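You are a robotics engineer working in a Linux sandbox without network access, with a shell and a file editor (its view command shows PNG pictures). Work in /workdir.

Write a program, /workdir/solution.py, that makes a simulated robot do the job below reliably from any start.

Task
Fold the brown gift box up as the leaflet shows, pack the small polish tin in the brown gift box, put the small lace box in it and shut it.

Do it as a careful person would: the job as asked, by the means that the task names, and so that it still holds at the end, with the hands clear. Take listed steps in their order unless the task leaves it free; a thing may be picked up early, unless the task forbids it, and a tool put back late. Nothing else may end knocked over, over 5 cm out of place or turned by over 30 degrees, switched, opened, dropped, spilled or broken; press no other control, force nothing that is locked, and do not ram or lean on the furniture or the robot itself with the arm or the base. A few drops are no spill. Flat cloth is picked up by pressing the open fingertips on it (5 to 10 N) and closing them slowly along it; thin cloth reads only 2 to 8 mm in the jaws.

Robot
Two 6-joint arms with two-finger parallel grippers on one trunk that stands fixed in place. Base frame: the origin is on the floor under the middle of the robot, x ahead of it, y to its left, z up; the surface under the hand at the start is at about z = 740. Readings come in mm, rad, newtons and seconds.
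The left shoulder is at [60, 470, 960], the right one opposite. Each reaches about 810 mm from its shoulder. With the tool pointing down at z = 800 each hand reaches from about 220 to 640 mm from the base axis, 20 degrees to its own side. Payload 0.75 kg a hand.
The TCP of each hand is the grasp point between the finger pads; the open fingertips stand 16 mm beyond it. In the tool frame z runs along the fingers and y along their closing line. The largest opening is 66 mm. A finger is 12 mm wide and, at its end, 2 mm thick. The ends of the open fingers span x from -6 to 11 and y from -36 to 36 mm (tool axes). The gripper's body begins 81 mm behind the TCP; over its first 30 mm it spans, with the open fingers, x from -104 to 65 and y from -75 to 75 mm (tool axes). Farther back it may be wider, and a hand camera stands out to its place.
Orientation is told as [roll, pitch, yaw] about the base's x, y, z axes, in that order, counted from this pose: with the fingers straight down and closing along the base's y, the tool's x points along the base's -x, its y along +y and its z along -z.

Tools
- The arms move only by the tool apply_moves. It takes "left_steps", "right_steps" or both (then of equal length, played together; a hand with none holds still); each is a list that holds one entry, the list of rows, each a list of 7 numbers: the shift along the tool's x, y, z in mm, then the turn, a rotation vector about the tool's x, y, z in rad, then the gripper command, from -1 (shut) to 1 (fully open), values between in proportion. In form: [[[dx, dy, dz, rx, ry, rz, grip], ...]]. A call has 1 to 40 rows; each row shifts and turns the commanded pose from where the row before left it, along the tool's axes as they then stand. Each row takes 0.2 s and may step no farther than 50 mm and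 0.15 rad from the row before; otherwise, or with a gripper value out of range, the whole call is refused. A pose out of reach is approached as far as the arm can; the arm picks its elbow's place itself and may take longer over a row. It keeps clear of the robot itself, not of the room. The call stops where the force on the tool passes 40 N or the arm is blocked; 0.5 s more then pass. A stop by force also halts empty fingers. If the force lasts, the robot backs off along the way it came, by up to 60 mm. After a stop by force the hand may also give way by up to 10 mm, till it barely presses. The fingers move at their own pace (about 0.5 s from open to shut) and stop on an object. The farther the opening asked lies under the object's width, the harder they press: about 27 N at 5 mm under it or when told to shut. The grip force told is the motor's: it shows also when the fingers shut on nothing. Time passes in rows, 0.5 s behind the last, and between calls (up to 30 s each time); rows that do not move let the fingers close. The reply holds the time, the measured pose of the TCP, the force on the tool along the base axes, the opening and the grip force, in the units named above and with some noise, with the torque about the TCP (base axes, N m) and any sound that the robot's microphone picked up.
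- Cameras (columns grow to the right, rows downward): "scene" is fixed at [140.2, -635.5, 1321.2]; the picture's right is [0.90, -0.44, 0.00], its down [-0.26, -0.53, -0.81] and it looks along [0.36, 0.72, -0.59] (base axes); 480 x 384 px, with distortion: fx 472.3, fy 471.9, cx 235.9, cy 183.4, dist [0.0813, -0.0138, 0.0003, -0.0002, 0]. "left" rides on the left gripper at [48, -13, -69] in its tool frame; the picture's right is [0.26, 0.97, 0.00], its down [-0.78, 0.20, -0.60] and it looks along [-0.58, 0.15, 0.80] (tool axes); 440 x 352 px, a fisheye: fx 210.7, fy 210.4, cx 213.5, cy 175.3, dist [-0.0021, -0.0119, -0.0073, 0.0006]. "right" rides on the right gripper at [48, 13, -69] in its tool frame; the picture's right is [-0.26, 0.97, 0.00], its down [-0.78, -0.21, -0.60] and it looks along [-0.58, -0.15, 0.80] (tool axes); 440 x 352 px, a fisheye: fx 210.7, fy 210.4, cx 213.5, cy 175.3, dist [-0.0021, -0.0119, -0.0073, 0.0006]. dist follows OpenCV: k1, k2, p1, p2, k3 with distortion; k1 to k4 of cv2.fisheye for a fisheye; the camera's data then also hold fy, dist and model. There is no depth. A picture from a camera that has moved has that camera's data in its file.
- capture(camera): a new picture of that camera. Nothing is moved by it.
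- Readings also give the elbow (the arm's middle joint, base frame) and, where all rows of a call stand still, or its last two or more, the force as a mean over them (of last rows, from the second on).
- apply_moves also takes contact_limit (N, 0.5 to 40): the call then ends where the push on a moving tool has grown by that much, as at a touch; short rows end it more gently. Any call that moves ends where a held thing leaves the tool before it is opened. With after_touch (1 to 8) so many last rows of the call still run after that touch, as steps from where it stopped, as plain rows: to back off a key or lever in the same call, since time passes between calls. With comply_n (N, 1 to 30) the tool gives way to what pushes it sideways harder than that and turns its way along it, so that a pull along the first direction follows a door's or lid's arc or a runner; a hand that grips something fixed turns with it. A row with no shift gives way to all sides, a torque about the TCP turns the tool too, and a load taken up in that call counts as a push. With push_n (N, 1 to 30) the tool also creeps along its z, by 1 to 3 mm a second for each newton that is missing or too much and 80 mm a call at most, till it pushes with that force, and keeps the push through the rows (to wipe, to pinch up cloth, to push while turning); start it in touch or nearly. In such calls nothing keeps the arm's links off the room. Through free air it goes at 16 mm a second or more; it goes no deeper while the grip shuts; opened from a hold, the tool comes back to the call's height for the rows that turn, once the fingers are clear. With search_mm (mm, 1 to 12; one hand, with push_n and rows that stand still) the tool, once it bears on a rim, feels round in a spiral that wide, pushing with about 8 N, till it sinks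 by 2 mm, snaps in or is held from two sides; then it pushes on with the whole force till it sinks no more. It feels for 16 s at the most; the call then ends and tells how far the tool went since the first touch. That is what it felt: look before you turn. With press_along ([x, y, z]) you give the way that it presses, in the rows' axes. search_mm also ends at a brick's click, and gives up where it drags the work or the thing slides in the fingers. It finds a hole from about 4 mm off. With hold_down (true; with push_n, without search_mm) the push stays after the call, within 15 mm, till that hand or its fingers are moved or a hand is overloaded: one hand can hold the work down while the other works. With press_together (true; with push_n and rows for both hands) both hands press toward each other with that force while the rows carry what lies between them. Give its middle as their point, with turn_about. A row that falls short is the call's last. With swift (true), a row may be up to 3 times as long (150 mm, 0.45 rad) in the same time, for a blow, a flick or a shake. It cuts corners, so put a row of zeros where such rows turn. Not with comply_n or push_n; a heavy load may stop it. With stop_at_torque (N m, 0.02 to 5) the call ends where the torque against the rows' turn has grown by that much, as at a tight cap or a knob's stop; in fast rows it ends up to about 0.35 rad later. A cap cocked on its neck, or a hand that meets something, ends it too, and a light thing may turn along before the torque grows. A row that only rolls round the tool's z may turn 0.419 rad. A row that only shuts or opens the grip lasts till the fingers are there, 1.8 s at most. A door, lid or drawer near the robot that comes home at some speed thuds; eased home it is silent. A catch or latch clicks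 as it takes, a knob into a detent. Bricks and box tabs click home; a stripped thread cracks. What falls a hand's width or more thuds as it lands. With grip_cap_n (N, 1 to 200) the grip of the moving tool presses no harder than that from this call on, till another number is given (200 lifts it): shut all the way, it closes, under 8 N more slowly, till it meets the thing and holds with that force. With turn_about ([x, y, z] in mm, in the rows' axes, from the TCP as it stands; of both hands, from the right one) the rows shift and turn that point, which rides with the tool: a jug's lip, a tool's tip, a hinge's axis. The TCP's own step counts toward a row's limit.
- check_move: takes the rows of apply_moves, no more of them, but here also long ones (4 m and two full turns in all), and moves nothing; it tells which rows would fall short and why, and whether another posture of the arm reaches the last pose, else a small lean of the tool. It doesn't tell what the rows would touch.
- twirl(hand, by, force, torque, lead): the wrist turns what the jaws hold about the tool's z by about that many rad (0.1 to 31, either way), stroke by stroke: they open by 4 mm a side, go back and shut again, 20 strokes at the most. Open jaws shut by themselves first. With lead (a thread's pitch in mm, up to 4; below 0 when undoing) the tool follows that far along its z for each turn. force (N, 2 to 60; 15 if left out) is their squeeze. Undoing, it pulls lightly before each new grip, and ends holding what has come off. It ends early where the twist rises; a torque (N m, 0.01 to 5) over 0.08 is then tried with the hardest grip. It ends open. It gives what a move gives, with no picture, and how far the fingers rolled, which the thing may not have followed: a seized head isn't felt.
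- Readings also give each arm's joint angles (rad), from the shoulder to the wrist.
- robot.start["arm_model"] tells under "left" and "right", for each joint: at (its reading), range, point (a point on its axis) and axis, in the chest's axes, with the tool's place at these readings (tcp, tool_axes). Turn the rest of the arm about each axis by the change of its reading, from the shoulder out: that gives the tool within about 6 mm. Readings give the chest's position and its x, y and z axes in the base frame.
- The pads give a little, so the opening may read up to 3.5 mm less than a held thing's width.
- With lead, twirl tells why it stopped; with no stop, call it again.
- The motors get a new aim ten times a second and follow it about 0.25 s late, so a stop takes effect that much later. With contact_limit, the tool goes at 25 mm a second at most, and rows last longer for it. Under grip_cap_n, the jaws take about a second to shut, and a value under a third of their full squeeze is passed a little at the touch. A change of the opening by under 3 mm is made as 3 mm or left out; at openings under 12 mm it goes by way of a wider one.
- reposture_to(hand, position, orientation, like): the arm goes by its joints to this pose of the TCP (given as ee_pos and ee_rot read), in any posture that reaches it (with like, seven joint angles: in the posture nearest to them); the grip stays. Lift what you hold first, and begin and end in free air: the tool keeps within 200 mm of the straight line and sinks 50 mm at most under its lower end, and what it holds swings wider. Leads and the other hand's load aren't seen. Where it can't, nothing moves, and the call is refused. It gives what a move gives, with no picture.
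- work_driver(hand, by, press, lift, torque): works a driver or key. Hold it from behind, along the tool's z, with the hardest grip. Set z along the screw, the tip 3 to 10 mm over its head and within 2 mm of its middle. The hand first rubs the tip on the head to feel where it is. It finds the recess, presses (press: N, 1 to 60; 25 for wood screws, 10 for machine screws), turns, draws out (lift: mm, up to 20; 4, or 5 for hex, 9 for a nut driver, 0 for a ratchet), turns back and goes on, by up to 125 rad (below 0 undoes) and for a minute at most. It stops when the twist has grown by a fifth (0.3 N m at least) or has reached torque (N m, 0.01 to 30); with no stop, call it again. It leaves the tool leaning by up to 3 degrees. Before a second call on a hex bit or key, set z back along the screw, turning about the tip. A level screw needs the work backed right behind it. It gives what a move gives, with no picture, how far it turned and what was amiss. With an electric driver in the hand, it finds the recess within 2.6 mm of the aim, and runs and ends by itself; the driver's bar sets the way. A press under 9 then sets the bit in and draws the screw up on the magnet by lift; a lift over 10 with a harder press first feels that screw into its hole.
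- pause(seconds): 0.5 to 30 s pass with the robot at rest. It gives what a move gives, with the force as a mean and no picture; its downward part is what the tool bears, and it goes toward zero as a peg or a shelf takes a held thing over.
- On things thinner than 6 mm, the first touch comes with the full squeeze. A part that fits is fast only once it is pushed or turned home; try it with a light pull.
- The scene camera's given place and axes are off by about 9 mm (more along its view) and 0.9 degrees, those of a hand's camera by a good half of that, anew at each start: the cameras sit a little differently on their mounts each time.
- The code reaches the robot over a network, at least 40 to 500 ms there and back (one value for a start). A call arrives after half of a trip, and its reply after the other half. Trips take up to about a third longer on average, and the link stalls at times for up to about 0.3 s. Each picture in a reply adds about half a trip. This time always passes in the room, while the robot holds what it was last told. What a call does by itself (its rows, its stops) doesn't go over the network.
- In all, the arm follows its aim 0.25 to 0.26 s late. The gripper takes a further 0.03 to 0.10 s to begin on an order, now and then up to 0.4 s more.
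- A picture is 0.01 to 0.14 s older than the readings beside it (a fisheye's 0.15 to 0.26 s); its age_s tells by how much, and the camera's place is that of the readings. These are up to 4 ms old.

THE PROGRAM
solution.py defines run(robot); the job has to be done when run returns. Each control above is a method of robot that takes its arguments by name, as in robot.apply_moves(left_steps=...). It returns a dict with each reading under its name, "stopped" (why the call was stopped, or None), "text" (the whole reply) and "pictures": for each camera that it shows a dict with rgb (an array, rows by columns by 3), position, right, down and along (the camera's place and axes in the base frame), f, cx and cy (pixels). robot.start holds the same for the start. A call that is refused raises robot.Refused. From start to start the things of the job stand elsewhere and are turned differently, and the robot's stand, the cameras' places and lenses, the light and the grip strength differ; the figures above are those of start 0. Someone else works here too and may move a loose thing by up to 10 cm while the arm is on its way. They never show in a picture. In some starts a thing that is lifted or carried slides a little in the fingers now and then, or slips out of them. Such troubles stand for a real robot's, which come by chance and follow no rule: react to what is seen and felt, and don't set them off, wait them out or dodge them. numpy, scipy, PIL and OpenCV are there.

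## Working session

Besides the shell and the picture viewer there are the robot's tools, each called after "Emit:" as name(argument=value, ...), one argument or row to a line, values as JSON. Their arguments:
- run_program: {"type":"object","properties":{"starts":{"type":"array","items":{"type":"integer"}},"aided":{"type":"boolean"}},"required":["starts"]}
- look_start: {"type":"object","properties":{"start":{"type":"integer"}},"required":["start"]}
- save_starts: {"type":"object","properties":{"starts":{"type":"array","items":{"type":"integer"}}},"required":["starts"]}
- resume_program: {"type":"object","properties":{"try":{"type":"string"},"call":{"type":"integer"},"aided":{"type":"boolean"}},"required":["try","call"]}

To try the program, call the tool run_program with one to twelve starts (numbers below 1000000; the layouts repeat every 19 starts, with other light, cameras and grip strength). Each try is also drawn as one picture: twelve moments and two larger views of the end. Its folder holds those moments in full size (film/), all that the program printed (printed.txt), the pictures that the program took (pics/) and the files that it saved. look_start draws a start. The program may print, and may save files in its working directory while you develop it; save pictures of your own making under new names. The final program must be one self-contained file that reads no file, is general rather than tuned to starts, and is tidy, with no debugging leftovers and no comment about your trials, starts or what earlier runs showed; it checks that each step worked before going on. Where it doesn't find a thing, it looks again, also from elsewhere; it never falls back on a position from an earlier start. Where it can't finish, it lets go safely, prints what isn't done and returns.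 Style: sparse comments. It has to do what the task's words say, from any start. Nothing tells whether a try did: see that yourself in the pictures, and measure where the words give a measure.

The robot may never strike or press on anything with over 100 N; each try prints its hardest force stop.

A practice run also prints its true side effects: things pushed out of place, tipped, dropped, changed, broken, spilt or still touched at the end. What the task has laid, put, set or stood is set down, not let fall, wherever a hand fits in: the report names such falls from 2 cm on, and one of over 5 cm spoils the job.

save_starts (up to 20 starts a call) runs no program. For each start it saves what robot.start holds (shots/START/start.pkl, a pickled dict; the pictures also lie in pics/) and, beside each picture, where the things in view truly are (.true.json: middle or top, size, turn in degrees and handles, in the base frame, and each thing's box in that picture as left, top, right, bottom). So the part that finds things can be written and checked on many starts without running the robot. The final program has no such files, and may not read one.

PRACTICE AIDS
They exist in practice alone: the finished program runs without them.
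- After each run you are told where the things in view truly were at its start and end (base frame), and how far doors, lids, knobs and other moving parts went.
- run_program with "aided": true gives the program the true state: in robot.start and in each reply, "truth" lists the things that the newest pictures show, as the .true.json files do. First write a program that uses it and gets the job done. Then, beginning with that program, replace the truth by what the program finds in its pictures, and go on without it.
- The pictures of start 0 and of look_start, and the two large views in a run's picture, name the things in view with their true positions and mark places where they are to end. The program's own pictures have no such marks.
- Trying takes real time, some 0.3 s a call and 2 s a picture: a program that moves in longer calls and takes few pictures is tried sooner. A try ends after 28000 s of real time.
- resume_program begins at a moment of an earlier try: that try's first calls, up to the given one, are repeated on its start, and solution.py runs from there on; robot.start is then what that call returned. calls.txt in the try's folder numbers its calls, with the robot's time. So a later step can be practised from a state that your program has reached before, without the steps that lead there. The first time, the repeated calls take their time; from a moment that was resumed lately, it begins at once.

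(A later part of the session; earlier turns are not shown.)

Emit:
run_program(
  starts=[19,20,21,22,23,24,25,26,30,32,34,37],
  aided=true,
)

```text
start 19: the program ran to its end; ended at 1262 s after 424 calls; force stops 1, the hardest at 40 N; side effects: none; picture: runs/062_start19/film.png
truly, at the start (base frame, mm): brown gift box middle [395.0, 29.0, 741.0], turned 175.0 degrees; small polish tin middle [316.0, 283.0, 749.0], turned -86.0 degrees; brown gift box inside top [395.0, 28.0, 743.0], turned 175.0 degrees; small lace box middle [538.0, 285.0, 749.0], turned -131.0 degrees; shoe cream jar middle [378.0, 455.0, 766.0], turned -85.0 degrees; shoe cream jar middle [463.0, 455.0, 766.0], turned -100.0 degrees; brown gift box right back ear middle [277.0, -50.0, 741.0], turned to 0.0 degrees (shut 90.0, open 0.0); brown gift box right side middle [285.0, 40.0, 741.0], turned to 0.0 degrees (shut 90.0, open 0.0); shoe cream jar middle [548.0, 455.0, 766.0], turned -70.0 degrees; foot rest middle [403.0, 540.0, 753.0], turned 0.0 degrees; brown gift box back wall middle [387.0, -61.0, 741.0], turned to -0.0 degrees (shut 90.0, open 0.0); brown gift box right lid wing middle [279.0, -140.0, 741.0], turned to 0.0 degrees (shut 90.0, open 0.0); brown gift box right front ear middle [293.0, 132.0, 741.0], turned to -0.0 degrees (shut 90.0, open 0.0); thumb nut middle [528.0, 540.0, 747.0], turned 0.0 degrees; brown gift box lid middle [379.0, -146.0, 741.0], turned to -0.0 degrees (shut 90.0, open 0.0); brown gift box front wall middle [403.0, 120.0, 741.0], turned to -0.0 degrees (shut 90.0, open 0.0)
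truly, at the end (base frame, mm): brown gift box inside top [408.0, 65.0, 743.0], turned 145.0 degrees; brown gift box right lid wing middle [341.0, 109.0, 771.0], turned to 94.5 degrees (shut 90.0, open 0.0); brown gift box right side middle [339.0, 116.0, 766.0], turned to 90.2 degrees (shut 90.0, open 0.0); brown gift box lid middle [405.0, 61.0, 789.0], turned to 93.1 degrees (shut 90.0, open 0.0); brown gift box back wall middle [370.0, 11.0, 766.0], turned to 87.5 degrees (shut 90.0, open 0.0); brown gift box wall top middle [446.0, 118.0, 790.0], turned to 88.9 degrees (shut 90.0, open 0.0); brown gift box inner wall middle [444.0, 115.0, 766.0], turned to 90.2 degrees (shut 90.0, open 0.0); brown gift box front wall middle [448.0, 121.0, 766.0], turned to 89.4 degrees (shut 90.0, open 0.0); brown gift box left side middle [480.0, 16.0, 766.0], turned to 90.3 degrees (shut 90.0, open 0.0); shoe cream jar middle [378.0, 455.0, 766.0], turned -85.0 degrees; shoe cream jar middle [463.0, 455.0, 766.0], turned -100.0 degrees; shoe cream jar middle [548.0, 455.0, 766.0], turned -70.0 degrees; foot rest middle [403.0, 540.0, 753.0], turned 0.0 degrees
truly, parts that move: brown gift box right back ear turns from 90 (shut) to 0 (open) degrees: 0 at the start, -71.3 to 154 on the way, 89.9 at the end; brown gift box right side turns from 90 (shut) to 0 (open) degrees: 0 at the start, 0 to 158.5 on the way, 90.2 at the end; brown gift box back wall turns from 90 (shut) to 0 (open) degrees: -0 at the start, -1.7 to 90.6 on the way, 87.5 at the end; brown gift box right lid wing turns from 90 (shut) to 0 (open) degrees: 0 at the start, 0 to 162 on the way, 94.5 at the end; brown gift box right front ear turns from 90 (shut) to 0 (open) degrees: -0 at the start, -71.4 to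 154.6 on the way, 89.6 at the end; brown gift box lid turns from 90 (shut) to 0 (open) degrees: -0 at the start, -0 to 93.1 on the way, 93.1 at the end; brown gift box front wall turns from 90 (shut) to 0 (open) degrees: -0 at the start, -0 to 90.5 on the way, 89.4 at the end; brown gift box wall top turns from 90 (shut) to 0 (open) degrees: -0 at the start, -0 to 97.6 on the way, 88.9 at the end
roll: stopped in row 1 (right hand): the force on the tool passed its limit at 40 N (the readings are from after the stop); the commanded pose is now the measured one

start 20: the program ran to its end; ended at 1650 s after 529 calls; force stops 3, the hardest at 40 N; side effects: none; picture: runs/062_start20/film.png
truly, at the start (base frame, mm): brown gift box middle [440.0, -14.0, 741.0], turned -165.0 degrees; small polish tin middle [387.0, 274.0, 749.0], turned -74.0 degrees; brown gift box inside top [441.0, -15.0, 743.0], turned -165.0 degrees; small lace box middle [590.0, 243.0, 749.0], turned -89.0 degrees; shoe cream jar middle [428.0, 405.0, 766.0], turned -85.0 degrees; brown gift box right side middle [333.0, -43.0, 741.0], turned to 0.0 degrees (shut 90.0, open 0.0); brown gift box right front ear middle [309.0, 46.0, 741.0], turned to -0.0 degrees (shut 90.0, open 0.0); brown gift box inner wall middle [401.0, 126.0, 741.0], turned to 0.0 degrees (shut 90.0, open 0.0); brown gift box right back ear middle [358.0, -130.0, 741.0], turned to 0.0 degrees (shut 90.0, open 0.0); shoe cream jar middle [513.0, 405.0, 766.0], turned -100.0 degrees; brown gift box wall top middle [409.0, 100.0, 741.0], turned to -0.0 degrees (shut 90.0, open 0.0); brown gift box front wall middle [416.0, 74.0, 741.0], turned to -0.0 degrees (shut 90.0, open 0.0); brown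 gift box back wall middle [464.0, -101.0, 741.0], turned to -0.0 degrees (shut 90.0, open 0.0); foot rest middle [453.0, 490.0, 753.0], turned 0.0 degrees; brown gift box right lid wing middle [392.0, -213.0, 741.0], turned to 0.0 degrees (shut 90.0, open 0.0); brown gift box left front ear middle [522.0, 105.0, 741.0], turned to -0.0 degrees (shut 90.0, open 0.0)
truly, at the end (base frame, mm): brown gift box middle [433.0, 91.0, 741.0], turned 152.0 degrees; small polish tin middle [387.0, 274.0, 749.0], turned -74.0 degrees; brown gift box inside top [432.0, 90.0, 743.0], turned 152.0 degrees; small lace box middle [590.0, 243.0, 749.0], turned -89.0 degrees; brown gift box lid flap middle [367.0, -32.0, 886.0], turned to -2.5 degrees (shut 90.0, open 0.0); brown gift box lid middle [374.0, -19.0, 806.0], turned to 75.0 degrees (shut 90.0, open 0.0); brown gift box right lid wing middle [312.0, 33.0, 812.0], turned to 101.7 degrees (shut 90.0, open 0.0); brown gift box left lid wing middle [450.0, -41.0, 812.0], turned to 102.2 degrees (shut 90.0, open 0.0); brown gift box right side middle [357.0, 132.0, 766.0], turned to 90.2 degrees (shut 90.0, open 0.0); brown gift box right back ear middle [351.0, 65.0, 765.0], turned to 91.9 degrees (shut 90.0, open 0.0); brown gift box wall top middle [463.0, 147.0, 790.0], turned to 87.6 degrees (shut 90.0, open 0.0); brown gift box back wall middle [390.0, 12.0, 744.0], turned to 5.1 degrees (shut 90.0, open 0.0); brown gift box left back ear middle [456.0, 8.0, 765.0], turned to 91.6 degrees (shut 90.0, open 0.0); brown gift box inner wall middle [461.0, 144.0, 766.0], turned to 91.6 degrees (shut 90.0, open 0.0); brown gift box front wall middle [465.0, 150.0, 766.0], turned to 89.4 degrees (shut 90.0, open 0.0); brown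 gift box left side middle [509.0, 50.0, 766.0], turned to 90.2 degrees (shut 90.0, open 0.0)
truly, parts that move: brown gift box right side turns from 90 (shut) to 0 (open) degrees: 0 at the start, 0 to 159.7 on the way, 90.2 at the end; brown gift box right front ear turns from 90 (shut) to 0 (open) degrees: -0 at the start, -74.9 to 153.5 on the way, 89.6 at the end; brown gift box inner wall turns from 90 (shut) to 0 (open) degrees: 0 at the start, 0 to 109.6 on the way, 91.6 at the end; brown gift box right back ear turns from 90 (shut) to 0 (open) degrees: 0 at the start, -74.9 to 153.8 on the way, 91.9 at the end; brown gift box wall top turns from 90 (shut) to 0 (open) degrees: -0 at the start, -0 to 97.5 on the way, 87.6 at the end; brown gift box front wall turns from 90 (shut) to 0 (open) degrees: -0 at the start, -0 to 90.6 on the way, 89.4 at the end; brown gift box back wall turns from 90 (shut) to 0 (open) degrees: -0 at the start, -1.8 to 19.3 on the way, 5.1 at the end; brown gift box right lid wing turns from 90 (shut) to 0 (open) degrees: 0 at the start, 0 to 169.7 on the way, 101.7 at the end
raise_back: stopped in row 3 (right hand): the force on the tool passed its limit at 40 N (the readings are from after the stop); the commanded pose is now the measured one
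raise_back: stopped in row 1 (right hand): the force on the tool passed its limit at 40 N (the readings are from after the stop); the commanded pose is now the measured one
raise_back: stopped in row 1 (right hand): the force on the tool passed its limit at 40 N (the readings are from after the stop); the commanded pose is now the measured one

start 21: the program ran to its end; ended at 1351 s after 427 calls; force stops 0; side effects: none; picture: runs/062_start21/film.png
truly, at the start (base frame, mm): brown gift box middle [456.0, 42.0, 741.0], turned 150.0 degrees; small polish tin middle [344.0, 313.0, 749.0], turned -52.0 degrees; brown gift box inside top [456.0, 40.0, 743.0], turned 150.0 degrees; small lace box middle [524.0, 301.0, 749.0], turned -67.0 degrees; brown gift box right back ear middle [315.0, 20.0, 741.0], turned to 0.0 degrees (shut 90.0, open 0.0); brown gift box right lid wing middle [280.0, -62.0, 741.0], turned to 0.0 degrees (shut 90.0, open 0.0); brown gift box right side middle [361.0, 98.0, 741.0], turned to 0.0 degrees (shut 90.0, open 0.0); brown gift box back wall middle [410.0, -37.0, 741.0], turned to -0.0 degrees (shut 90.0, open 0.0); brown gift box lid middle [367.0, -110.0, 741.0], turned to -0.0 degrees (shut 90.0, open 0.0); shoe cream jar middle [463.0, 455.0, 766.0], turned -100.0 degrees; shoe cream jar middle [378.0, 455.0, 766.0], turned -85.0 degrees; brown gift box lid flap middle [326.0, -180.0, 741.0], turned to 0.0 degrees (shut 90.0, open 0.0); brown gift box right front ear middle [408.0, 177.0, 741.0], turned to -0.0 degrees (shut 90.0, open 0.0); shoe cream jar middle [548.0, 455.0, 766.0], turned -70.0 degrees; brown gift box left lid wing middle [452.0, -163.0, 741.0], turned to 0.0 degrees (shut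 90.0, open 0.0); brown gift box left back ear middle [506.0, -92.0, 741.0], turned to 0.0 degrees (shut 90.0, open 0.0)
truly, at the end (base frame, mm): brown gift box right lid wing middle [335.0, 104.0, 771.0], turned to 93.7 degrees (shut 90.0, open 0.0); brown gift box right side middle [333.0, 111.0, 766.0], turned to 90.0 degrees (shut 90.0, open 0.0); brown gift box lid middle [399.0, 55.0, 789.0], turned to 93.0 degrees (shut 90.0, open 0.0); brown gift box wall top middle [440.0, 113.0, 790.0], turned to 89.1 degrees (shut 90.0, open 0.0); brown gift box back wall middle [364.0, 6.0, 766.0], turned to 87.5 degrees (shut 90.0, open 0.0); brown gift box inner wall middle [438.0, 110.0, 766.0], turned to 90.0 degrees (shut 90.0, open 0.0); brown gift box left side middle [474.0, 11.0, 766.0], turned to 89.9 degrees (shut 90.0, open 0.0); shoe cream jar middle [378.0, 455.0, 766.0], turned -85.0 degrees; shoe cream jar middle [463.0, 455.0, 766.0], turned -100.0 degrees; shoe cream jar middle [548.0, 455.0, 766.0], turned -70.0 degrees; foot rest middle [403.0, 540.0, 753.0], turned 0.0 degrees
truly, parts that move: brown gift box right back ear turns from 90 (shut) to 0 (open) degrees: 0 at the start, -68.7 to 154.3 on the way, 90.1 at the end; brown gift box right lid wing turns from 90 (shut) to 0 (open) degrees: 0 at the start, 0 to 160.3 on the way, 93.7 at the end; brown gift box right side turns from 90 (shut) to 0 (open) degrees: 0 at the start, 0 to 157.7 on the way, 90 at the end; brown gift box back wall turns from 90 (shut) to 0 (open) degrees: -0 at the start, -1.9 to 90.6 on the way, 87.5 at the end; brown gift box lid turns from 90 (shut) to 0 (open) degrees: -0 at the start, -0 to 93 on the way, 93 at the end; brown gift box lid flap turns from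 90 (shut) to 0 (open) degrees: 0 at the start, 0 to 117.1 on the way, 86.6 at the end; brown gift box right front ear turns from 90 (shut) to 0 (open) degrees: -0 at the start, -68.8 to 156.3 on the way, 89.6 at the end; brown gift box left lid wing turns from 90 (shut) to 0 (open) degrees: 0 at the start, 0 to 170.3 on the way, 103.4 at the end

start 22: the program ran to its end; ended at 1096 s after 341 calls; force stops 0; side effects: none; picture: runs/062_start22/film.png
truly, at the start (base frame, mm): brown gift box middle [388.0, 60.0, 741.0], turned -166.0 degrees; small polish tin middle [363.0, 293.0, 749.0], turned -92.0 degrees; brown gift box inside top [389.0, 58.0, 743.0], turned -166.0 degrees; small lace box middle [485.0, 304.0, 749.0], turned -83.0 degrees; brown gift box right side middle [281.0, 34.0, 741.0], turned to 0.0 degrees (shut 90.0, open 0.0); brown gift box right back ear middle [302.0, -54.0, 741.0], turned to 0.0 degrees (shut 90.0, open 0.0); shoe cream jar middle [378.0, 455.0, 766.0], turned -85.0 degrees; brown gift box back wall middle [410.0, -28.0, 741.0], turned to -0.0 degrees (shut 90.0, open 0.0); brown gift box right front ear middle [259.0, 124.0, 741.0], turned to -0.0 degrees (shut 90.0, open 0.0); shoe cream jar middle [463.0, 455.0, 766.0], turned -100.0 degrees; brown gift box right lid wing middle [334.0, -137.0, 741.0], turned to 0.0 degrees (shut 90.0, open 0.0); brown gift box front wall middle [367.0, 148.0, 741.0], turned to -0.0 degrees (shut 90.0, open 0.0); brown gift box lid middle [430.0, -111.0, 741.0], turned to -0.0 degrees (shut 90.0, open 0.0); foot rest middle [403.0, 540.0, 753.0], turned 0.0 degrees; brown gift box wall top middle [361.0, 175.0, 741.0], turned to -0.0 degrees (shut 90.0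, open 0.0); shoe cream jar middle [548.0, 455.0, 766.0], turned -70.0 degrees
truly, at the end (base frame, mm): brown gift box middle [417.0, 106.0, 742.0], turned -156.0 degrees; small polish tin middle [363.0, 293.0, 749.0], turned -92.0 degrees; brown gift box inside top [418.0, 104.0, 743.0], turned -156.0 degrees; small lace box middle [485.0, 304.0, 749.0], turned -83.0 degrees; brown gift box wall top middle [391.0, 164.0, 790.0], turned to 85.3 degrees (shut 90.0, open 0.0); brown gift box right lid wing middle [412.0, -86.0, 774.0], turned to 89.7 degrees (shut 90.0, open 0.0); brown gift box front wall middle [390.0, 167.0, 766.0], turned to 89.4 degrees (shut 90.0, open 0.0); brown gift box inner wall middle [393.0, 160.0, 766.0], turned to 93.8 degrees (shut 90.0, open 0.0); brown gift box right back ear middle [388.0, 24.0, 766.0], turned to 90.8 degrees (shut 90.0, open 0.0); brown gift box right side middle [338.0, 71.0, 766.0], turned to 90.9 degrees (shut 90.0, open 0.0); brown gift box lid middle [488.0, -54.0, 756.0], turned to 14.6 degrees (shut 90.0, open 0.0); brown gift box lid flap middle [519.0, -125.0, 779.0], turned to 10.7 degrees (shut 90.0, open 0.0); brown gift box back wall middle [454.0, 23.0, 742.0], turned to -1.2 degrees (shut 90.0, open 0.0); brown gift box left side middle [496.0, 141.0, 766.0], turned to 90.1 degrees (shut 90.0, open 0.0); brown gift box left back ear middle [497.0, 72.0, 766.0], turned to 88.8 degrees (shut 90.0, open 0.0); shoe cream jar middle [378.0, 455.0, 766.0], turned -85.0 degrees
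truly, parts that move: brown gift box right side turns from 90 (shut) to 0 (open) degrees: 0 at the start, 0 to 159.5 on the way, 90.9 at the end; brown gift box right back ear turns from 90 (shut) to 0 (open) degrees: 0 at the start, -74.4 to 152.8 on the way, 90.8 at the end; brown gift box back wall turns from 90 (shut) to 0 (open) degrees: -0 at the start, -1.8 to 0.2 on the way, -1.2 at the end; brown gift box right front ear turns from 90 (shut) to 0 (open) degrees: -0 at the start, -74.5 to 156.2 on the way, 89.6 at the end; brown gift box right lid wing turns from 90 (shut) to 0 (open) degrees: 0 at the start, 0 to 150.8 on the way, 89.7 at the end; brown gift box front wall turns from 90 (shut) to 0 (open) degrees: -0 at the start, -0 to 90.6 on the way, 89.4 at the end; brown gift box lid turns from 90 (shut) to 0 (open) degrees: -0 at the start, -0 to 51.7 on the way, 14.6 at the end; brown gift box wall top turns from 90 (shut) to 0 (open) degrees: -0 at the start, -0 to 97.9 on the way, 85.3 at the end

start 23: the program ran to its end; ended at 1499 s after 448 calls; force stops 0; side effects: none; picture: runs/062_start23/film.png
truly, at the start (base frame, mm): brown gift box middle [420.0, 23.0, 741.0], turned -155.0 degrees; small polish tin middle [380.0, 321.0, 749.0], turned -64.0 degrees; brown gift box inside top [420.0, 22.0, 743.0], turned -155.0 degrees; small lace box middle [484.0, 240.0, 749.0], turned -116.0 degrees; brown gift box right side middle [319.0, -23.0, 741.0], turned to 0.0 degrees (shut 90.0, open 0.0); brown gift box right front ear middle [281.0, 62.0, 741.0], turned to -0.0 degrees (shut 90.0, open 0.0); brown gift box right back ear middle [357.0, -105.0, 741.0], turned to 0.0 degrees (shut 90.0, open 0.0); brown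 gift box front wall middle [382.0, 106.0, 741.0], turned to -0.0 degrees (shut 90.0, open 0.0); brown gift box inner wall middle [359.0, 155.0, 741.0], turned to -0.0 degrees (shut 90.0, open 0.0); brown gift box wall top middle [371.0, 131.0, 741.0], turned to -0.0 degrees (shut 90.0, open 0.0); brown gift box back wall middle [457.0, -59.0, 741.0], turned to -0.0 degrees (shut 90.0, open 0.0); shoe cream jar middle [378.0, 455.0, 766.0], turned -85.0 degrees; brown gift box right lid wing middle [403.0, -181.0, 741.0], turned to 0.0 degrees (shut 90.0, open 0.0); brown gift box left front ear middle [482.0, 153.0, 741.0], turned to -0.0 degrees (shut 90.0, open 0.0); shoe cream jar middle [463.0, 455.0, 766.0], turned -100.0 degrees; brown gift box left side middle [520.0, 69.0, 741.0], turned to 0.0 degrees (shut 90.0, open 0.0)
truly, at the end (base frame, mm): brown gift box middle [410.0, 73.0, 741.0], turned 144.0 degrees; brown gift box right lid wing middle [341.0, 118.0, 772.0], turned to 88.7 degrees (shut 90.0, open 0.0); brown gift box right side middle [340.0, 124.0, 766.0], turned to 90.1 degrees (shut 90.0, open 0.0); brown gift box back wall middle [370.0, 19.0, 766.0], turned to 87.4 degrees (shut 90.0, open 0.0); brown gift box lid middle [405.0, 68.0, 790.0], turned to 92.4 degrees (shut 90.0, open 0.0); brown gift box wall top middle [447.0, 125.0, 790.0], turned to 88.4 degrees (shut 90.0, open 0.0); brown gift box inner wall middle [445.0, 122.0, 766.0], turned to 90.7 degrees (shut 90.0, open 0.0); brown gift box left side middle [480.0, 22.0, 766.0], turned to 89.5 degrees (shut 90.0, open 0.0); shoe cream jar middle [378.0, 455.0, 766.0], turned -85.0 degrees; shoe cream jar middle [463.0, 455.0, 766.0], turned -100.0 degrees; shoe cream jar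 middle [548.0, 455.0, 766.0], turned -70.0 degrees; foot rest middle [403.0, 540.0, 753.0], turned 0.0 degrees; leaflet middle [713.0, 155.0, 873.0], turned -86.0 degrees
truly, parts that move: brown gift box right side turns from 90 (shut) to 0 (open) degrees: 0 at the start, 0 to 157.9 on the way, 90.1 at the end; brown gift box right front ear turns from 90 (shut) to 0 (open) degrees: -0 at the start, -69.2 to 156 on the way, 89.6 at the end; brown gift box right back ear turns from 90 (shut) to 0 (open) degrees: 0 at the start, -69.1 to 154.9 on the way, 90 at the end; brown gift box front wall turns from 90 (shut) to 0 (open) degrees: -0 at the start, -0 to 90.6 on the way, 89.4 at the end; brown gift box inner wall turns from 90 (shut) to 0 (open) degrees: -0 at the start, -0 to 110.1 on the way, 90.7 at the end; brown gift box wall top turns from 90 (shut) to 0 (open) degrees: -0 at the start, -0 to 97.7 on the way, 88.4 at the end; brown gift box back wall turns from 90 (shut) to 0 (open) degrees: -0 at the start, -1.9 to 90.6 on the way, 87.4 at the end; brown gift box right lid wing turns from 90 (shut) to 0 (open) degrees: 0 at the start, 0 to 151.7 on the way, 88.7 at the end

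start 24: the program ran to its end; ended at 1372 s after 423 calls; force stops 0; side effects: none; picture: runs/062_start24/film.png
truly, at the start (base frame, mm): brown gift box middle [435.0, 24.0, 741.0], turned -176.0 degrees; small polish tin middle [440.0, 277.0, 749.0], turned -92.0 degrees; brown gift box inside top [435.0, 22.0, 743.0], turned -176.0 degrees; small lace box middle [554.0, 217.0, 749.0], turned -96.0 degrees; brown gift box right side middle [324.0, 16.0, 741.0], turned to -0.0 degrees (shut 90.0, open 0.0); brown gift box right back ear middle [331.0, -74.0, 741.0], turned to 0.0 degrees (shut 90.0, open 0.0); brown gift box back wall middle [441.0, -67.0, 741.0], turned to -0.0 degrees (shut 90.0, open 0.0); brown gift box right front ear middle [318.0, 108.0, 741.0], turned to -0.0 degrees (shut 90.0, open 0.0); brown gift box right lid wing middle [348.0, -162.0, 741.0], turned to 0.0 degrees (shut 90.0, open 0.0); brown gift box inner wall middle [424.0, 169.0, 741.0], turned to -0.0 degrees (shut 90.0, open 0.0); brown gift box front wall middle [428.0, 114.0, 741.0], turned to -0.0 degrees (shut 90.0, open 0.0); brown gift box lid middle [447.0, -152.0, 741.0], turned to -0.0 degrees (shut 90.0, open 0.0); brown gift box wall top middle [426.0, 142.0, 741.0], turned to -0.0 degrees (shut 90.0, open 0.0); brown gift box left side middle [545.0, 32.0, 741.0], turned to 0.0 degrees (shut 90.0, open 0.0); brown gift box left back ear middle [551.0, -58.0, 741.0], turned to 0.0 degrees (shut 90.0, open 0.0); brown gift box left lid wing middle [547.0, -147.0, 741.0], turned to 0.0 degrees (shut 90.0, open 0.0)
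truly, at the end (base frame, mm): brown gift box right side middle [338.0, 113.0, 766.0], turned to 91.4 degrees (shut 90.0, open 0.0); brown gift box back wall middle [368.0, 8.0, 766.0], turned to 87.6 degrees (shut 90.0, open 0.0); brown gift box lid middle [403.0, 57.0, 787.0], turned to 94.9 degrees (shut 90.0, open 0.0); brown gift box wall top middle [444.0, 115.0, 790.0], turned to 86.6 degrees (shut 90.0, open 0.0); brown gift box inner wall middle [442.0, 111.0, 766.0], turned to 92.6 degrees (shut 90.0, open 0.0); brown gift box lid flap middle [440.0, 108.0, 765.0], turned to 84.8 degrees (shut 90.0, open 0.0); brown gift box front wall middle [446.0, 117.0, 766.0], turned to 89.4 degrees (shut 90.0, open 0.0); brown gift box left side middle [477.0, 12.0, 766.0], turned to 90.1 degrees (shut 90.0, open 0.0); shoe cream jar middle [428.0, 455.0, 766.0], turned -85.0 degrees; shoe cream jar middle [513.0, 455.0, 766.0], turned -100.0 degrees
truly, parts that move: brown gift box right side turns from 90 (shut) to 0 (open) degrees: -0 at the start, -0 to 160.2 on the way, 91.4 at the end; brown gift box right back ear turns from 90 (shut) to 0 (open) degrees: 0 at the start, -76.5 to 155.3 on the way, 89.5 at the end; brown gift box back wall turns from 90 (shut) to 0 (open) degrees: -0 at the start, -1.8 to 90.6 on the way, 87.6 at the end; brown gift box right front ear turns from 90 (shut) to 0 (open) degrees: -0 at the start, -76.6 to 155.2 on the way, 89.6 at the end; brown gift box right lid wing turns from 90 (shut) to 0 (open) degrees: 0 at the start, 0 to 167 on the way, 99.4 at the end; brown gift box inner wall turns from 90 (shut) to 0 (open) degrees: -0 at the start, -0 to 111.7 on the way, 92.6 at the end; brown gift box front wall turns from 90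 (shut) to 0 (open) degrees: -0 at the start, -0 to 90.6 on the way, 89.4 at the end; brown gift box lid turns from 90 (shut) to 0 (open) degrees: -0 at the start, -0 to 94.9 on the way, 94.9 at the end

start 25: the program ran to its end; ended at 1398 s after 489 calls; force stops 0; side effects: none; picture: runs/062_start25/film.png
truly, at the start (base frame, mm): brown gift box middle [440.0, 1.0, 741.0], turned 143.0 degrees; small polish tin middle [395.0, 284.0, 749.0], turned -99.0 degrees; brown gift box inside top [439.0, 0.0, 743.0], turned 143.0 degrees; small lace box middle [555.0, 215.0, 749.0], turned -98.0 degrees; brown gift box right front ear middle [407.0, 141.0, 741.0], turned to -0.0 degrees (shut 90.0, open 0.0); brown gift box right lid wing middle [253.0, -83.0, 741.0], turned to 0.0 degrees (shut 90.0, open 0.0); brown gift box right back ear middle [298.0, -5.0, 741.0], turned to 0.0 degrees (shut 90.0, open 0.0); brown gift box right side middle [352.0, 67.0, 741.0], turned to 0.0 degrees (shut 90.0, open 0.0); shoe cream jar middle [428.0, 405.0, 766.0], turned -85.0 degrees; brown gift box lid middle [335.0, -140.0, 741.0], turned to -0.0 degrees (shut 90.0, open 0.0); brown gift box back wall middle [386.0, -72.0, 741.0], turned to -0.0 degrees (shut 90.0, open 0.0); brown gift box wall top middle [511.0, 96.0, 741.0], turned to -0.0 degrees (shut 90.0, open 0.0); brown gift box inner wall middle [527.0, 117.0, 741.0], turned to -0.0 degrees (shut 90.0, open 0.0); brown gift box front wall middle [495.0, 74.0, 741.0], turned to -0.0 degrees (shut 90.0, open 0.0); brown gift box lid flap middle [286.0, -205.0, 741.0], turned to 0.0 degrees (shut 90.0, open 0.0); shoe cream jar middle [513.0, 405.0, 766.0], turned -100.0 degrees
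truly, at the end (base frame, mm): brown gift box right side middle [351.0, 113.0, 766.0], turned to 90.2 degrees (shut 90.0, open 0.0); brown gift box lid middle [417.0, 58.0, 787.0], turned to 94.6 degrees (shut 90.0, open 0.0); brown gift box wall top middle [458.0, 116.0, 790.0], turned to 86.9 degrees (shut 90.0, open 0.0); brown gift box back wall middle [383.0, 8.0, 766.0], turned to 87.6 degrees (shut 90.0, open 0.0); brown gift box inner wall middle [456.0, 112.0, 766.0], turned to 92.2 degrees (shut 90.0, open 0.0); brown gift box left side middle [492.0, 14.0, 766.0], turned to 90.2 degrees (shut 90.0, open 0.0); shoe cream jar middle [428.0, 405.0, 766.0], turned -85.0 degrees; shoe cream jar middle [513.0, 405.0, 766.0], turned -100.0 degrees; foot rest middle [453.0, 490.0, 753.0], turned 0.0 degrees; shoe cream jar middle [598.0, 405.0, 766.0], turned -70.0 degrees
truly, parts that move: brown gift box right front ear turns from 90 (shut) to 0 (open) degrees: -0 at the start, -76.3 to 154.1 on the way, 89.6 at the end; brown gift box right lid wing turns from 90 (shut) to 0 (open) degrees: 0 at the start, 0 to 163.1 on the way, 97.5 at the end; brown gift box right back ear turns from 90 (shut) to 0 (open) degrees: 0 at the start, -76.2 to 155.1 on the way, 89.8 at the end; brown gift box right side turns from 90 (shut) to 0 (open) degrees: 0 at the start, 0 to 160.1 on the way, 90.2 at the end; brown gift box lid turns from 90 (shut) to 0 (open) degrees: -0 at the start, -0 to 94.6 on the way, 94.6 at the end; brown gift box back wall turns from 90 (shut) to 0 (open) degrees: -0 at the start, -1.7 to 90.6 on the way, 87.6 at the end; brown gift box wall top turns from 90 (shut) to 0 (open) degrees: -0 at the start, -0 to 97.7 on the way, 86.9 at the end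; brown gift box inner wall turns from 90 (shut) to 0 (open) degrees: -0 at the start, -0 to 110.8 on the way, 92.2 at the end
pack: the lace box is not where it was
pack: the lace box is not where it was
pack: the lace box is not where it was
pack: the lace box is not where it was
pack: the lace box is not where it was
pack: the lace box is not where it was

start 26: the program ran to its end; ended at 1594 s after 474 calls; force stops 4, the hardest at 40 N; side effects: none; picture: runs/062_start26/film.png
truly, at the start (base frame, mm): brown gift box middle [437.0, 40.0, 741.0], turned -157.0 degrees; small polish tin middle [378.0, 273.0, 749.0], turned -73.0 degrees; brown gift box inside top [438.0, 39.0, 743.0], turned -157.0 degrees; small lace box middle [566.0, 232.0, 749.0], turned -99.0 degrees; shoe cream jar middle [378.0, 455.0, 766.0], turned -85.0 degrees; shoe cream jar middle [463.0, 455.0, 766.0], turned -100.0 degrees; brown gift box right side middle [335.0, -3.0, 741.0], turned to 0.0 degrees (shut 90.0, open 0.0); shoe cream jar middle [548.0, 455.0, 766.0], turned -70.0 degrees; brown gift box right back ear middle [370.0, -86.0, 741.0], turned to 0.0 degrees (shut 90.0, open 0.0); brown gift box inner wall middle [381.0, 174.0, 741.0], turned to -0.0 degrees (shut 90.0, open 0.0); foot rest middle [403.0, 540.0, 753.0], turned 0.0 degrees; brown gift box wall top middle [391.0, 149.0, 741.0], turned to -0.0 degrees (shut 90.0, open 0.0); brown gift box back wall middle [472.0, -43.0, 741.0], turned to -0.0 degrees (shut 90.0, open 0.0); brown gift box right front ear middle [299.0, 82.0, 741.0], turned to -0.0 degrees (shut 90.0, open 0.0); brown gift box left front ear middle [503.0, 168.0, 741.0], turned to -0.0 degrees (shut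 90.0, open 0.0); brown gift box right lid wing middle [414.0, -164.0, 741.0], turned to 0.0 degrees (shut 90.0, open 0.0)
truly, at the end (base frame, mm): brown gift box middle [438.0, 93.0, 741.0], turned 149.0 degrees; small polish tin middle [378.0, 273.0, 749.0], turned -73.0 degrees; brown gift box inside top [437.0, 91.0, 743.0], turned 149.0 degrees; small lace box middle [566.0, 232.0, 749.0], turned -99.0 degrees; brown gift box lid flap middle [361.0, -38.0, 880.0], turned to 43.0 degrees (shut 90.0, open 0.0); brown gift box lid middle [368.0, -25.0, 804.0], turned to 61.9 degrees (shut 90.0, open 0.0); brown gift box right lid wing middle [307.0, 30.0, 814.0], turned to 92.9 degrees (shut 90.0, open 0.0); brown gift box left lid wing middle [445.0, -53.0, 814.0], turned to 95.3 degrees (shut 90.0, open 0.0); brown gift box right side middle [364.0, 137.0, 766.0], turned to 90.3 degrees (shut 90.0, open 0.0); brown gift box right back ear middle [356.0, 70.0, 765.0], turned to 92.8 degrees (shut 90.0, open 0.0); brown gift box wall top middle [471.0, 147.0, 790.0], turned to 87.9 degrees (shut 90.0, open 0.0); brown gift box back wall middle [392.0, 15.0, 744.0], turned to 6.6 degrees (shut 90.0, open 0.0); brown gift box left back ear middle [458.0, 9.0, 766.0], turned to 92.1 degrees (shut 90.0, open 0.0); brown gift box inner wall middle [469.0, 144.0, 766.0], turned to 91.2 degrees (shut 90.0, open 0.0); brown gift box front wall middle [472.0, 150.0, 766.0], turned to 89.4 degrees (shut 90.0, open 0.0); brown gift box left side middle [513.0, 48.0, 766.0], turned to 89.1 degrees (shut 90.0, open 0.0)
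truly, parts that move: brown gift box right side turns from 90 (shut) to 0 (open) degrees: 0 at the start, 0 to 156.3 on the way, 90.3 at the end; brown gift box right back ear turns from 90 (shut) to 0 (open) degrees: 0 at the start, -64.1 to 155.1 on the way, 92.8 at the end; brown gift box inner wall turns from 90 (shut) to 0 (open) degrees: -0 at the start, -0 to 111.2 on the way, 91.2 at the end; brown gift box wall top turns from 90 (shut) to 0 (open) degrees: -0 at the start, -0 to 97.8 on the way, 87.9 at the end; brown gift box back wall turns from 90 (shut) to 0 (open) degrees: -0 at the start, -1.9 to 21.9 on the way, 6.6 at the end; brown gift box right front ear turns from 90 (shut) to 0 (open) degrees: -0 at the start, -64.2 to 156.8 on the way, 89.6 at the end; brown gift box left front ear turns from 90 (shut) to 0 (open) degrees: -0 at the start, -27.9 to 154.4 on the way, 89.6 at the end; brown gift box right lid wing turns from 90 (shut) to 0 (open) degrees: 0 at the start, 0 to 155.6 on the way, 92.9 at the end
raise_back: stopped in row 3 (right hand): the force on the tool passed its limit at 40 N (the readings are from after the stop); the commanded pose is now the measured one
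raise_back: stopped in row 2 (right hand): the force on the tool passed its limit at 40 N (the readings are from after the stop); the commanded pose is now the measured one
raise_back: stopped in row 2 (right hand): the force on the tool passed its limit at 40 N (the readings are from after the stop); the commanded pose is now the measured one
raise_back: stopped in row 2 (right hand): the force on the tool passed its limit at 40 N (the readings are from after the stop); the commanded pose is now the measured one

start 30: the program ran to its end; ended at 1340 s after 388 calls; force stops 0; side effects: none; picture: runs/062_start30/film.png
truly, at the start (base frame, mm): brown gift box middle [445.0, 28.0, 741.0], turned 153.0 degrees; small polish tin middle [405.0, 280.0, 749.0], turned -75.0 degrees; brown gift box inside top [444.0, 26.0, 743.0], turned 153.0 degrees; small lace box middle [537.0, 282.0, 749.0], turned -76.0 degrees; brown gift box back wall middle [403.0, -53.0, 741.0], turned to -0.0 degrees (shut 90.0, open 0.0); brown gift box right back ear middle [305.0, -2.0, 741.0], turned to 0.0 degrees (shut 90.0, open 0.0); brown gift box lid middle [364.0, -129.0, 741.0], turned to -0.0 degrees (shut 90.0, open 0.0); brown gift box right lid wing middle [274.0, -86.0, 741.0], turned to 0.0 degrees (shut 90.0, open 0.0); brown gift box right side middle [346.0, 79.0, 741.0], turned to -0.0 degrees (shut 90.0, open 0.0); brown gift box lid flap middle [327.0, -201.0, 741.0], turned to 0.0 degrees (shut 90.0, open 0.0); brown gift box left lid wing middle [451.0, -177.0, 741.0], turned to 0.0 degrees (shut 90.0, open 0.0); brown gift box left back ear middle [501.0, -103.0, 741.0], turned to 0.0 degrees (shut 90.0, open 0.0); brown gift box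 right front ear middle [389.0, 161.0, 741.0], turned to -0.0 degrees (shut 90.0, open 0.0); brown gift box left side middle [543.0, -23.0, 741.0], turned to -0.0 degrees (shut 90.0, open 0.0); shoe cream jar middle [428.0, 405.0, 766.0], turned -85.0 degrees; brown gift box front wall middle [486.0, 109.0, 741.0], turned to -0.0 degrees (shut 90.0, open 0.0)
truly, at the end (base frame, mm): brown gift box middle [398.0, 74.0, 742.0], turned 139.0 degrees; small polish tin middle [405.0, 280.0, 749.0], turned -75.0 degrees; brown gift box inside top [397.0, 73.0, 743.0], turned 139.0 degrees; small lace box middle [537.0, 282.0, 749.0], turned -76.0 degrees; brown gift box lid flap middle [239.0, -106.0, 792.0], turned to 57.5 degrees (shut 90.0, open 0.0); brown gift box left lid wing middle [344.0, -108.0, 775.0], turned to 96.6 degrees (shut 90.0, open 0.0); brown gift box lid middle [283.0, -57.0, 757.0], turned to 15.5 degrees (shut 90.0, open 0.0); brown gift box right side middle [333.0, 131.0, 766.0], turned to 90.7 degrees (shut 90.0, open 0.0); brown gift box right lid wing middle [224.0, -2.0, 775.0], turned to 95.5 degrees (shut 90.0, open 0.0); brown gift box right back ear middle [313.0, 67.0, 766.0], turned to 93.1 degrees (shut 90.0, open 0.0); brown gift box left back ear middle [401.0, -13.0, 766.0], turned to 90.6 degrees (shut 90.0, open 0.0); brown gift box wall top middle [440.0, 122.0, 790.0], turned to 88.5 degrees (shut 90.0, open 0.0); brown gift box back wall middle [338.0, 6.0, 742.0], turned to -0.9 degrees (shut 90.0, open 0.0); brown gift box inner wall middle [437.0, 119.0, 766.0], turned to 90.7 degrees (shut 90.0, open 0.0); brown gift box left side middle [463.0, 17.0, 766.0], turned to 90.0 degrees (shut 90.0, open 0.0); shoe cream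 jar middle [428.0, 405.0, 766.0], turned -85.0 degrees
truly, parts that move: brown gift box back wall turns from 90 (shut) to 0 (open) degrees: -0 at the start, -1.8 to 0.7 on the way, -0.9 at the end; brown gift box right back ear turns from 90 (shut) to 0 (open) degrees: 0 at the start, -71.4 to 156.3 on the way, 93.1 at the end; brown gift box lid turns from 90 (shut) to 0 (open) degrees: -0 at the start, -0 to 52.2 on the way, 15.5 at the end; brown gift box right lid wing turns from 90 (shut) to 0 (open) degrees: 0 at the start, 0 to 159.8 on the way, 95.5 at the end; brown gift box right side turns from 90 (shut) to 0 (open) degrees: -0 at the start, -0 to 158.5 on the way, 90.7 at the end; brown gift box lid flap turns from 90 (shut) to 0 (open) degrees: 0 at the start, 0 to 114.2 on the way, 57.5 at the end; brown gift box left lid wing turns from 90 (shut) to 0 (open) degrees: 0 at the start, 0 to 161.3 on the way, 96.6 at the end; brown gift box left back ear turns from 90 (shut) to 0 (open) degrees: 0 at the start, -32.1 to 153.4 on the way, 90.6 at the end

start 32: the program ran to its end; ended at 1728 s after 558 calls; force stops 0; side effects: none; picture: runs/062_start32/film.png
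truly, at the start (base frame, mm): brown gift box middle [486.0, 26.0, 741.0], turned -179.0 degrees; small polish tin middle [333.0, 327.0, 749.0], turned -91.0 degrees; brown gift box inside top [486.0, 25.0, 743.0], turned -179.0 degrees; small lace box middle [501.0, 317.0, 749.0], turned -102.0 degrees; shoe cream jar middle [378.0, 455.0, 766.0], turned -85.0 degrees; shoe cream jar middle [463.0, 455.0, 766.0], turned -100.0 degrees; brown gift box right side middle [376.0, 25.0, 741.0], turned to 0.0 degrees (shut 90.0, open 0.0); brown gift box right back ear middle [377.0, -65.0, 741.0], turned to 0.0 degrees (shut 90.0, open 0.0); shoe cream jar middle [548.0, 455.0, 766.0], turned -70.0 degrees; foot rest middle [403.0, 540.0, 753.0], turned 0.0 degrees; brown gift box inner wall middle [485.0, 171.0, 741.0], turned to -0.0 degrees (shut 90.0, open 0.0); brown gift box right front ear middle [375.0, 118.0, 741.0], turned to -0.0 degrees (shut 90.0, open 0.0); brown gift box right lid wing middle [388.0, -154.0, 741.0], turned to 0.0 degrees (shut 90.0, open 0.0); brown gift box back wall middle [487.0, -64.0, 741.0], turned to -0.0 degrees (shut 90.0, open 0.0); brown gift box wall top middle [485.0, 145.0, 741.0], turned to -0.0 degrees (shut 90.0, open 0.0); brown gift box front wall middle [485.0, 117.0, 741.0], turned to -0.0 degrees (shut 90.0, open 0.0)
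truly, at the end (base frame, mm): brown gift box right lid wing middle [339.0, 122.0, 772.0], turned to 94.5 degrees (shut 90.0, open 0.0); brown gift box right side middle [336.0, 129.0, 766.0], turned to 89.9 degrees (shut 90.0, open 0.0); brown gift box lid middle [403.0, 73.0, 789.0], turned to 92.6 degrees (shut 90.0, open 0.0); brown gift box wall top middle [444.0, 131.0, 789.0], turned to 91.6 degrees (shut 90.0, open 0.0); brown gift box back wall middle [368.0, 24.0, 766.0], turned to 87.4 degrees (shut 90.0, open 0.0); brown gift box inner wall middle [441.0, 128.0, 766.0], turned to 87.6 degrees (shut 90.0, open 0.0); brown gift box left lid wing middle [471.0, 28.0, 772.0], turned to 89.4 degrees (shut 90.0, open 0.0); brown gift box left side middle [477.0, 29.0, 766.0], turned to 89.6 degrees (shut 90.0, open 0.0); shoe cream jar middle [378.0, 455.0, 766.0], turned -85.0 degrees; shoe cream jar middle [463.0, 455.0, 766.0], turned -100.0 degrees; shoe cream jar middle [548.0, 455.0, 766.0], turned -70.0 degrees; foot rest middle [403.0, 540.0, 753.0], turned 0.0 degrees
truly, parts that move: brown gift box right side turns from 90 (shut) to 0 (open) degrees: 0 at the start, 0 to 160.2 on the way, 89.9 at the end; brown gift box right back ear turns from 90 (shut) to 0 (open) degrees: 0 at the start, -76.7 to 156.2 on the way, 89.4 at the end; brown gift box inner wall turns from 90 (shut) to 0 (open) degrees: -0 at the start, -0 to 111.6 on the way, 87.6 at the end; brown gift box right front ear turns from 90 (shut) to 0 (open) degrees: -0 at the start, -76.7 to 155.8 on the way, 89.6 at the end; brown gift box right lid wing turns from 90 (shut) to 0 (open) degrees: 0 at the start, 0 to 159.2 on the way, 94.5 at the end; brown gift box back wall turns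 from 90 (shut) to 0 (open) degrees: -0 at the start, -1.9 to 91.3 on the way, 87.4 at the end; brown gift box wall top turns from 90 (shut) to 0 (open) degrees: -0 at the start, -0 to 97.2 on the way, 91.6 at the end; brown gift box front wall turns from 90 (shut) to 0 (open) degrees: -0 at the start, -2.5 to 90.6 on the way, 89.4 at the end

start 34: the program ran to its end; ended at 1512 s after 489 calls; force stops 0; side effects: none; picture: runs/062_start34/film.png
truly, at the start (base frame, mm): brown gift box middle [468.0, 44.0, 741.0], turned 164.0 degrees; small polish tin middle [379.0, 289.0, 749.0], turned -85.0 degrees; brown gift box inside top [468.0, 43.0, 743.0], turned 164.0 degrees; small lace box middle [497.0, 310.0, 749.0], turned -95.0 degrees; shoe cream jar middle [378.0, 455.0, 766.0], turned -85.0 degrees; brown gift box right back ear middle [337.0, -11.0, 741.0], turned to 0.0 degrees (shut 90.0, open 0.0); shoe cream jar middle [463.0, 455.0, 766.0], turned -100.0 degrees; brown gift box right lid wing middle [322.0, -99.0, 741.0], turned to 0.0 degrees (shut 90.0, open 0.0); brown gift box right side middle [362.0, 76.0, 741.0], turned to 0.0 degrees (shut 90.0, open 0.0); brown gift box back wall middle [443.0, -43.0, 741.0], turned to -0.0 degrees (shut 90.0, open 0.0); brown gift box lid middle [418.0, -125.0, 741.0], turned to -0.0 degrees (shut 90.0, open 0.0); brown gift box right front ear middle [388.0, 164.0, 741.0], turned to -0.0 degrees (shut 90.0, open 0.0); foot rest middle [403.0, 540.0, 753.0], turned 0.0 degrees; shoe cream jar middle [548.0, 455.0, 766.0], turned -70.0 degrees; brown gift box lid flap middle [396.0, -202.0, 741.0], turned to 0.0 degrees (shut 90.0, open 0.0); brown gift box inner wall middle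 [509.0, 184.0, 741.0], turned to -0.0 degrees (shut 90.0, open 0.0)
truly, at the end (base frame, mm): brown gift box right side middle [331.0, 123.0, 766.0], turned to 91.1 degrees (shut 90.0, open 0.0); brown gift box wall top middle [438.0, 125.0, 790.0], turned to 86.1 degrees (shut 90.0, open 0.0); brown gift box lid middle [398.0, 68.0, 786.0], turned to 95.5 degrees (shut 90.0, open 0.0); brown gift box back wall middle [363.0, 18.0, 766.0], turned to 87.6 degrees (shut 90.0, open 0.0); brown gift box inner wall middle [436.0, 122.0, 766.0], turned to 93.0 degrees (shut 90.0, open 0.0); brown gift box front wall middle [440.0, 128.0, 766.0], turned to 89.4 degrees (shut 90.0, open 0.0); brown gift box left side middle [472.0, 24.0, 766.0], turned to 90.1 degrees (shut 90.0, open 0.0); shoe cream jar middle [378.0, 455.0, 766.0], turned -85.0 degrees; shoe cream jar middle [463.0, 455.0, 766.0], turned -100.0 degrees; shoe cream jar middle [548.0, 455.0, 766.0], turned -70.0 degrees; foot rest middle [403.0, 540.0, 753.0], turned 0.0 degrees
truly, parts that move: brown gift box right back ear turns from 90 (shut) to 0 (open) degrees: 0 at the start, -71.8 to 154.4 on the way, 89.7 at the end; brown gift box right lid wing turns from 90 (shut) to 0 (open) degrees: 0 at the start, 0 to 155.1 on the way, 92.4 at the end; brown gift box right side turns from 90 (shut) to 0 (open) degrees: 0 at the start, 0 to 158.7 on the way, 91.1 at the end; brown gift box back wall turns from 90 (shut) to 0 (open) degrees: -0 at the start, -1.8 to 90.5 on the way, 87.6 at the end; brown gift box lid turns from 90 (shut) to 0 (open) degrees: -0 at the start, -0 to 95.5 on the way, 95.5 at the end; brown gift box right front ear turns from 90 (shut) to 0 (open) degrees: -0 at the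 start, -71.9 to 157.1 on the way, 89.6 at the end; brown gift box lid flap turns from 90 (shut) to 0 (open) degrees: 0 at the start, 0 to 126.2 on the way, 84.2 at the end; brown gift box inner wall turns from 90 (shut) to 0 (open) degrees: -0 at the start, -0 to 111.3 on the way, 93 at the end

start 37: the program ran to its end; ended at 1470 s after 505 calls; force stops 0; side effects: none; picture: runs/062_start37/film.png
truly, at the start (base frame, mm): brown gift box middle [473.0, 57.0, 741.0], turned -172.0 degrees; small polish tin middle [339.0, 291.0, 749.0], turned -99.0 degrees; brown gift box inside top [473.0, 56.0, 743.0], turned -172.0 degrees; small lace box middle [448.0, 306.0, 749.0], turned -81.0 degrees; shoe cream jar middle [378.0, 455.0, 766.0], turned -85.0 degrees; shoe cream jar middle [463.0, 455.0, 766.0], turned -100.0 degrees; brown gift box right back ear middle [375.0, -47.0, 741.0], turned to 0.0 degrees (shut 90.0, open 0.0); brown gift box right side middle [363.0, 43.0, 741.0], turned to 0.0 degrees (shut 90.0, open 0.0); brown gift box inner wall middle [453.0, 201.0, 741.0], turned to -0.0 degrees (shut 90.0, open 0.0); brown gift box right lid wing middle [397.0, -134.0, 741.0], turned to 0.0 degrees (shut 90.0, open 0.0); brown gift box back wall middle [485.0, -33.0, 741.0], turned to -0.0 degrees (shut 90.0, open 0.0); foot rest middle [403.0, 540.0, 753.0], turned 0.0 degrees; shoe cream jar middle [548.0, 455.0, 766.0], turned -70.0 degrees; brown gift box right front ear middle [351.0, 134.0, 741.0], turned to -0.0 degrees (shut 90.0, open 0.0); brown gift box wall top middle [457.0, 174.0, 741.0], turned to -0.0 degrees (shut 90.0, open 0.0); brown gift box lid middle [496.0, -117.0, 741.0], turned to -0.0 degrees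 (shut 90.0, open 0.0)
truly, at the end (base frame, mm): brown gift box right lid wing middle [327.0, 112.0, 771.0], turned to 96.9 degrees (shut 90.0, open 0.0); brown gift box right side middle [324.0, 120.0, 766.0], turned to 90.1 degrees (shut 90.0, open 0.0); brown gift box back wall middle [358.0, 16.0, 766.0], turned to 87.5 degrees (shut 90.0, open 0.0); brown gift box wall top middle [431.0, 125.0, 790.0], turned to 88.2 degrees (shut 90.0, open 0.0); brown gift box lid middle [391.0, 66.0, 788.0], turned to 93.5 degrees (shut 90.0, open 0.0); brown gift box lid flap middle [426.0, 118.0, 768.0], turned to 86.2 degrees (shut 90.0, open 0.0); brown gift box inner wall middle [429.0, 121.0, 766.0], turned to 91.0 degrees (shut 90.0, open 0.0); brown gift box front wall middle [433.0, 127.0, 766.0], turned to 89.4 degrees (shut 90.0, open 0.0); brown gift box left side middle [468.0, 24.0, 766.0], turned to 89.4 degrees (shut 90.0, open 0.0); shoe cream jar middle [378.0, 455.0, 766.0], turned -85.0 degrees; shoe cream jar middle [463.0, 455.0, 766.0], turned -100.0 degrees; shoe cream jar middle [548.0, 455.0, 766.0], turned -70.0 degrees; foot rest middle [403.0, 540.0, 753.0], turned 0.0 degrees
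truly, parts that move: brown gift box right back ear turns from 90 (shut) to 0 (open) degrees: 0 at the start, -71.2 to 154.6 on the way, 89.4 at the end; brown gift box right side turns from 90 (shut) to 0 (open) degrees: 0 at the start, 0 to 158.5 on the way, 90.1 at the end; brown gift box inner wall turns from 90 (shut) to 0 (open) degrees: -0 at the start, -0 to 112.2 on the way, 91 at the end; brown gift box right lid wing turns from 90 (shut) to 0 (open) degrees: 0 at the start, 0 to 163.5 on the way, 96.9 at the end; brown gift box back wall turns from 90 (shut) to 0 (open) degrees: -0 at the start, -1.9 to 90.8 on the way, 87.5 at the end; brown gift box right front ear turns from 90 (shut) to 0 (open) degrees: -0 at the start, -71.2 to 154.7 on the way, 89.6 at the end; brown gift box wall top turns from 90 (shut) to 0 (open) degrees: -0 at the start, -0 to 97.2 on the way, 88.2 at the end; brown gift box lid turns from 90 (shut) to 0 (open) degrees: -0 at the start, -0 to 93.5 on the way, 93.5 at the end
```

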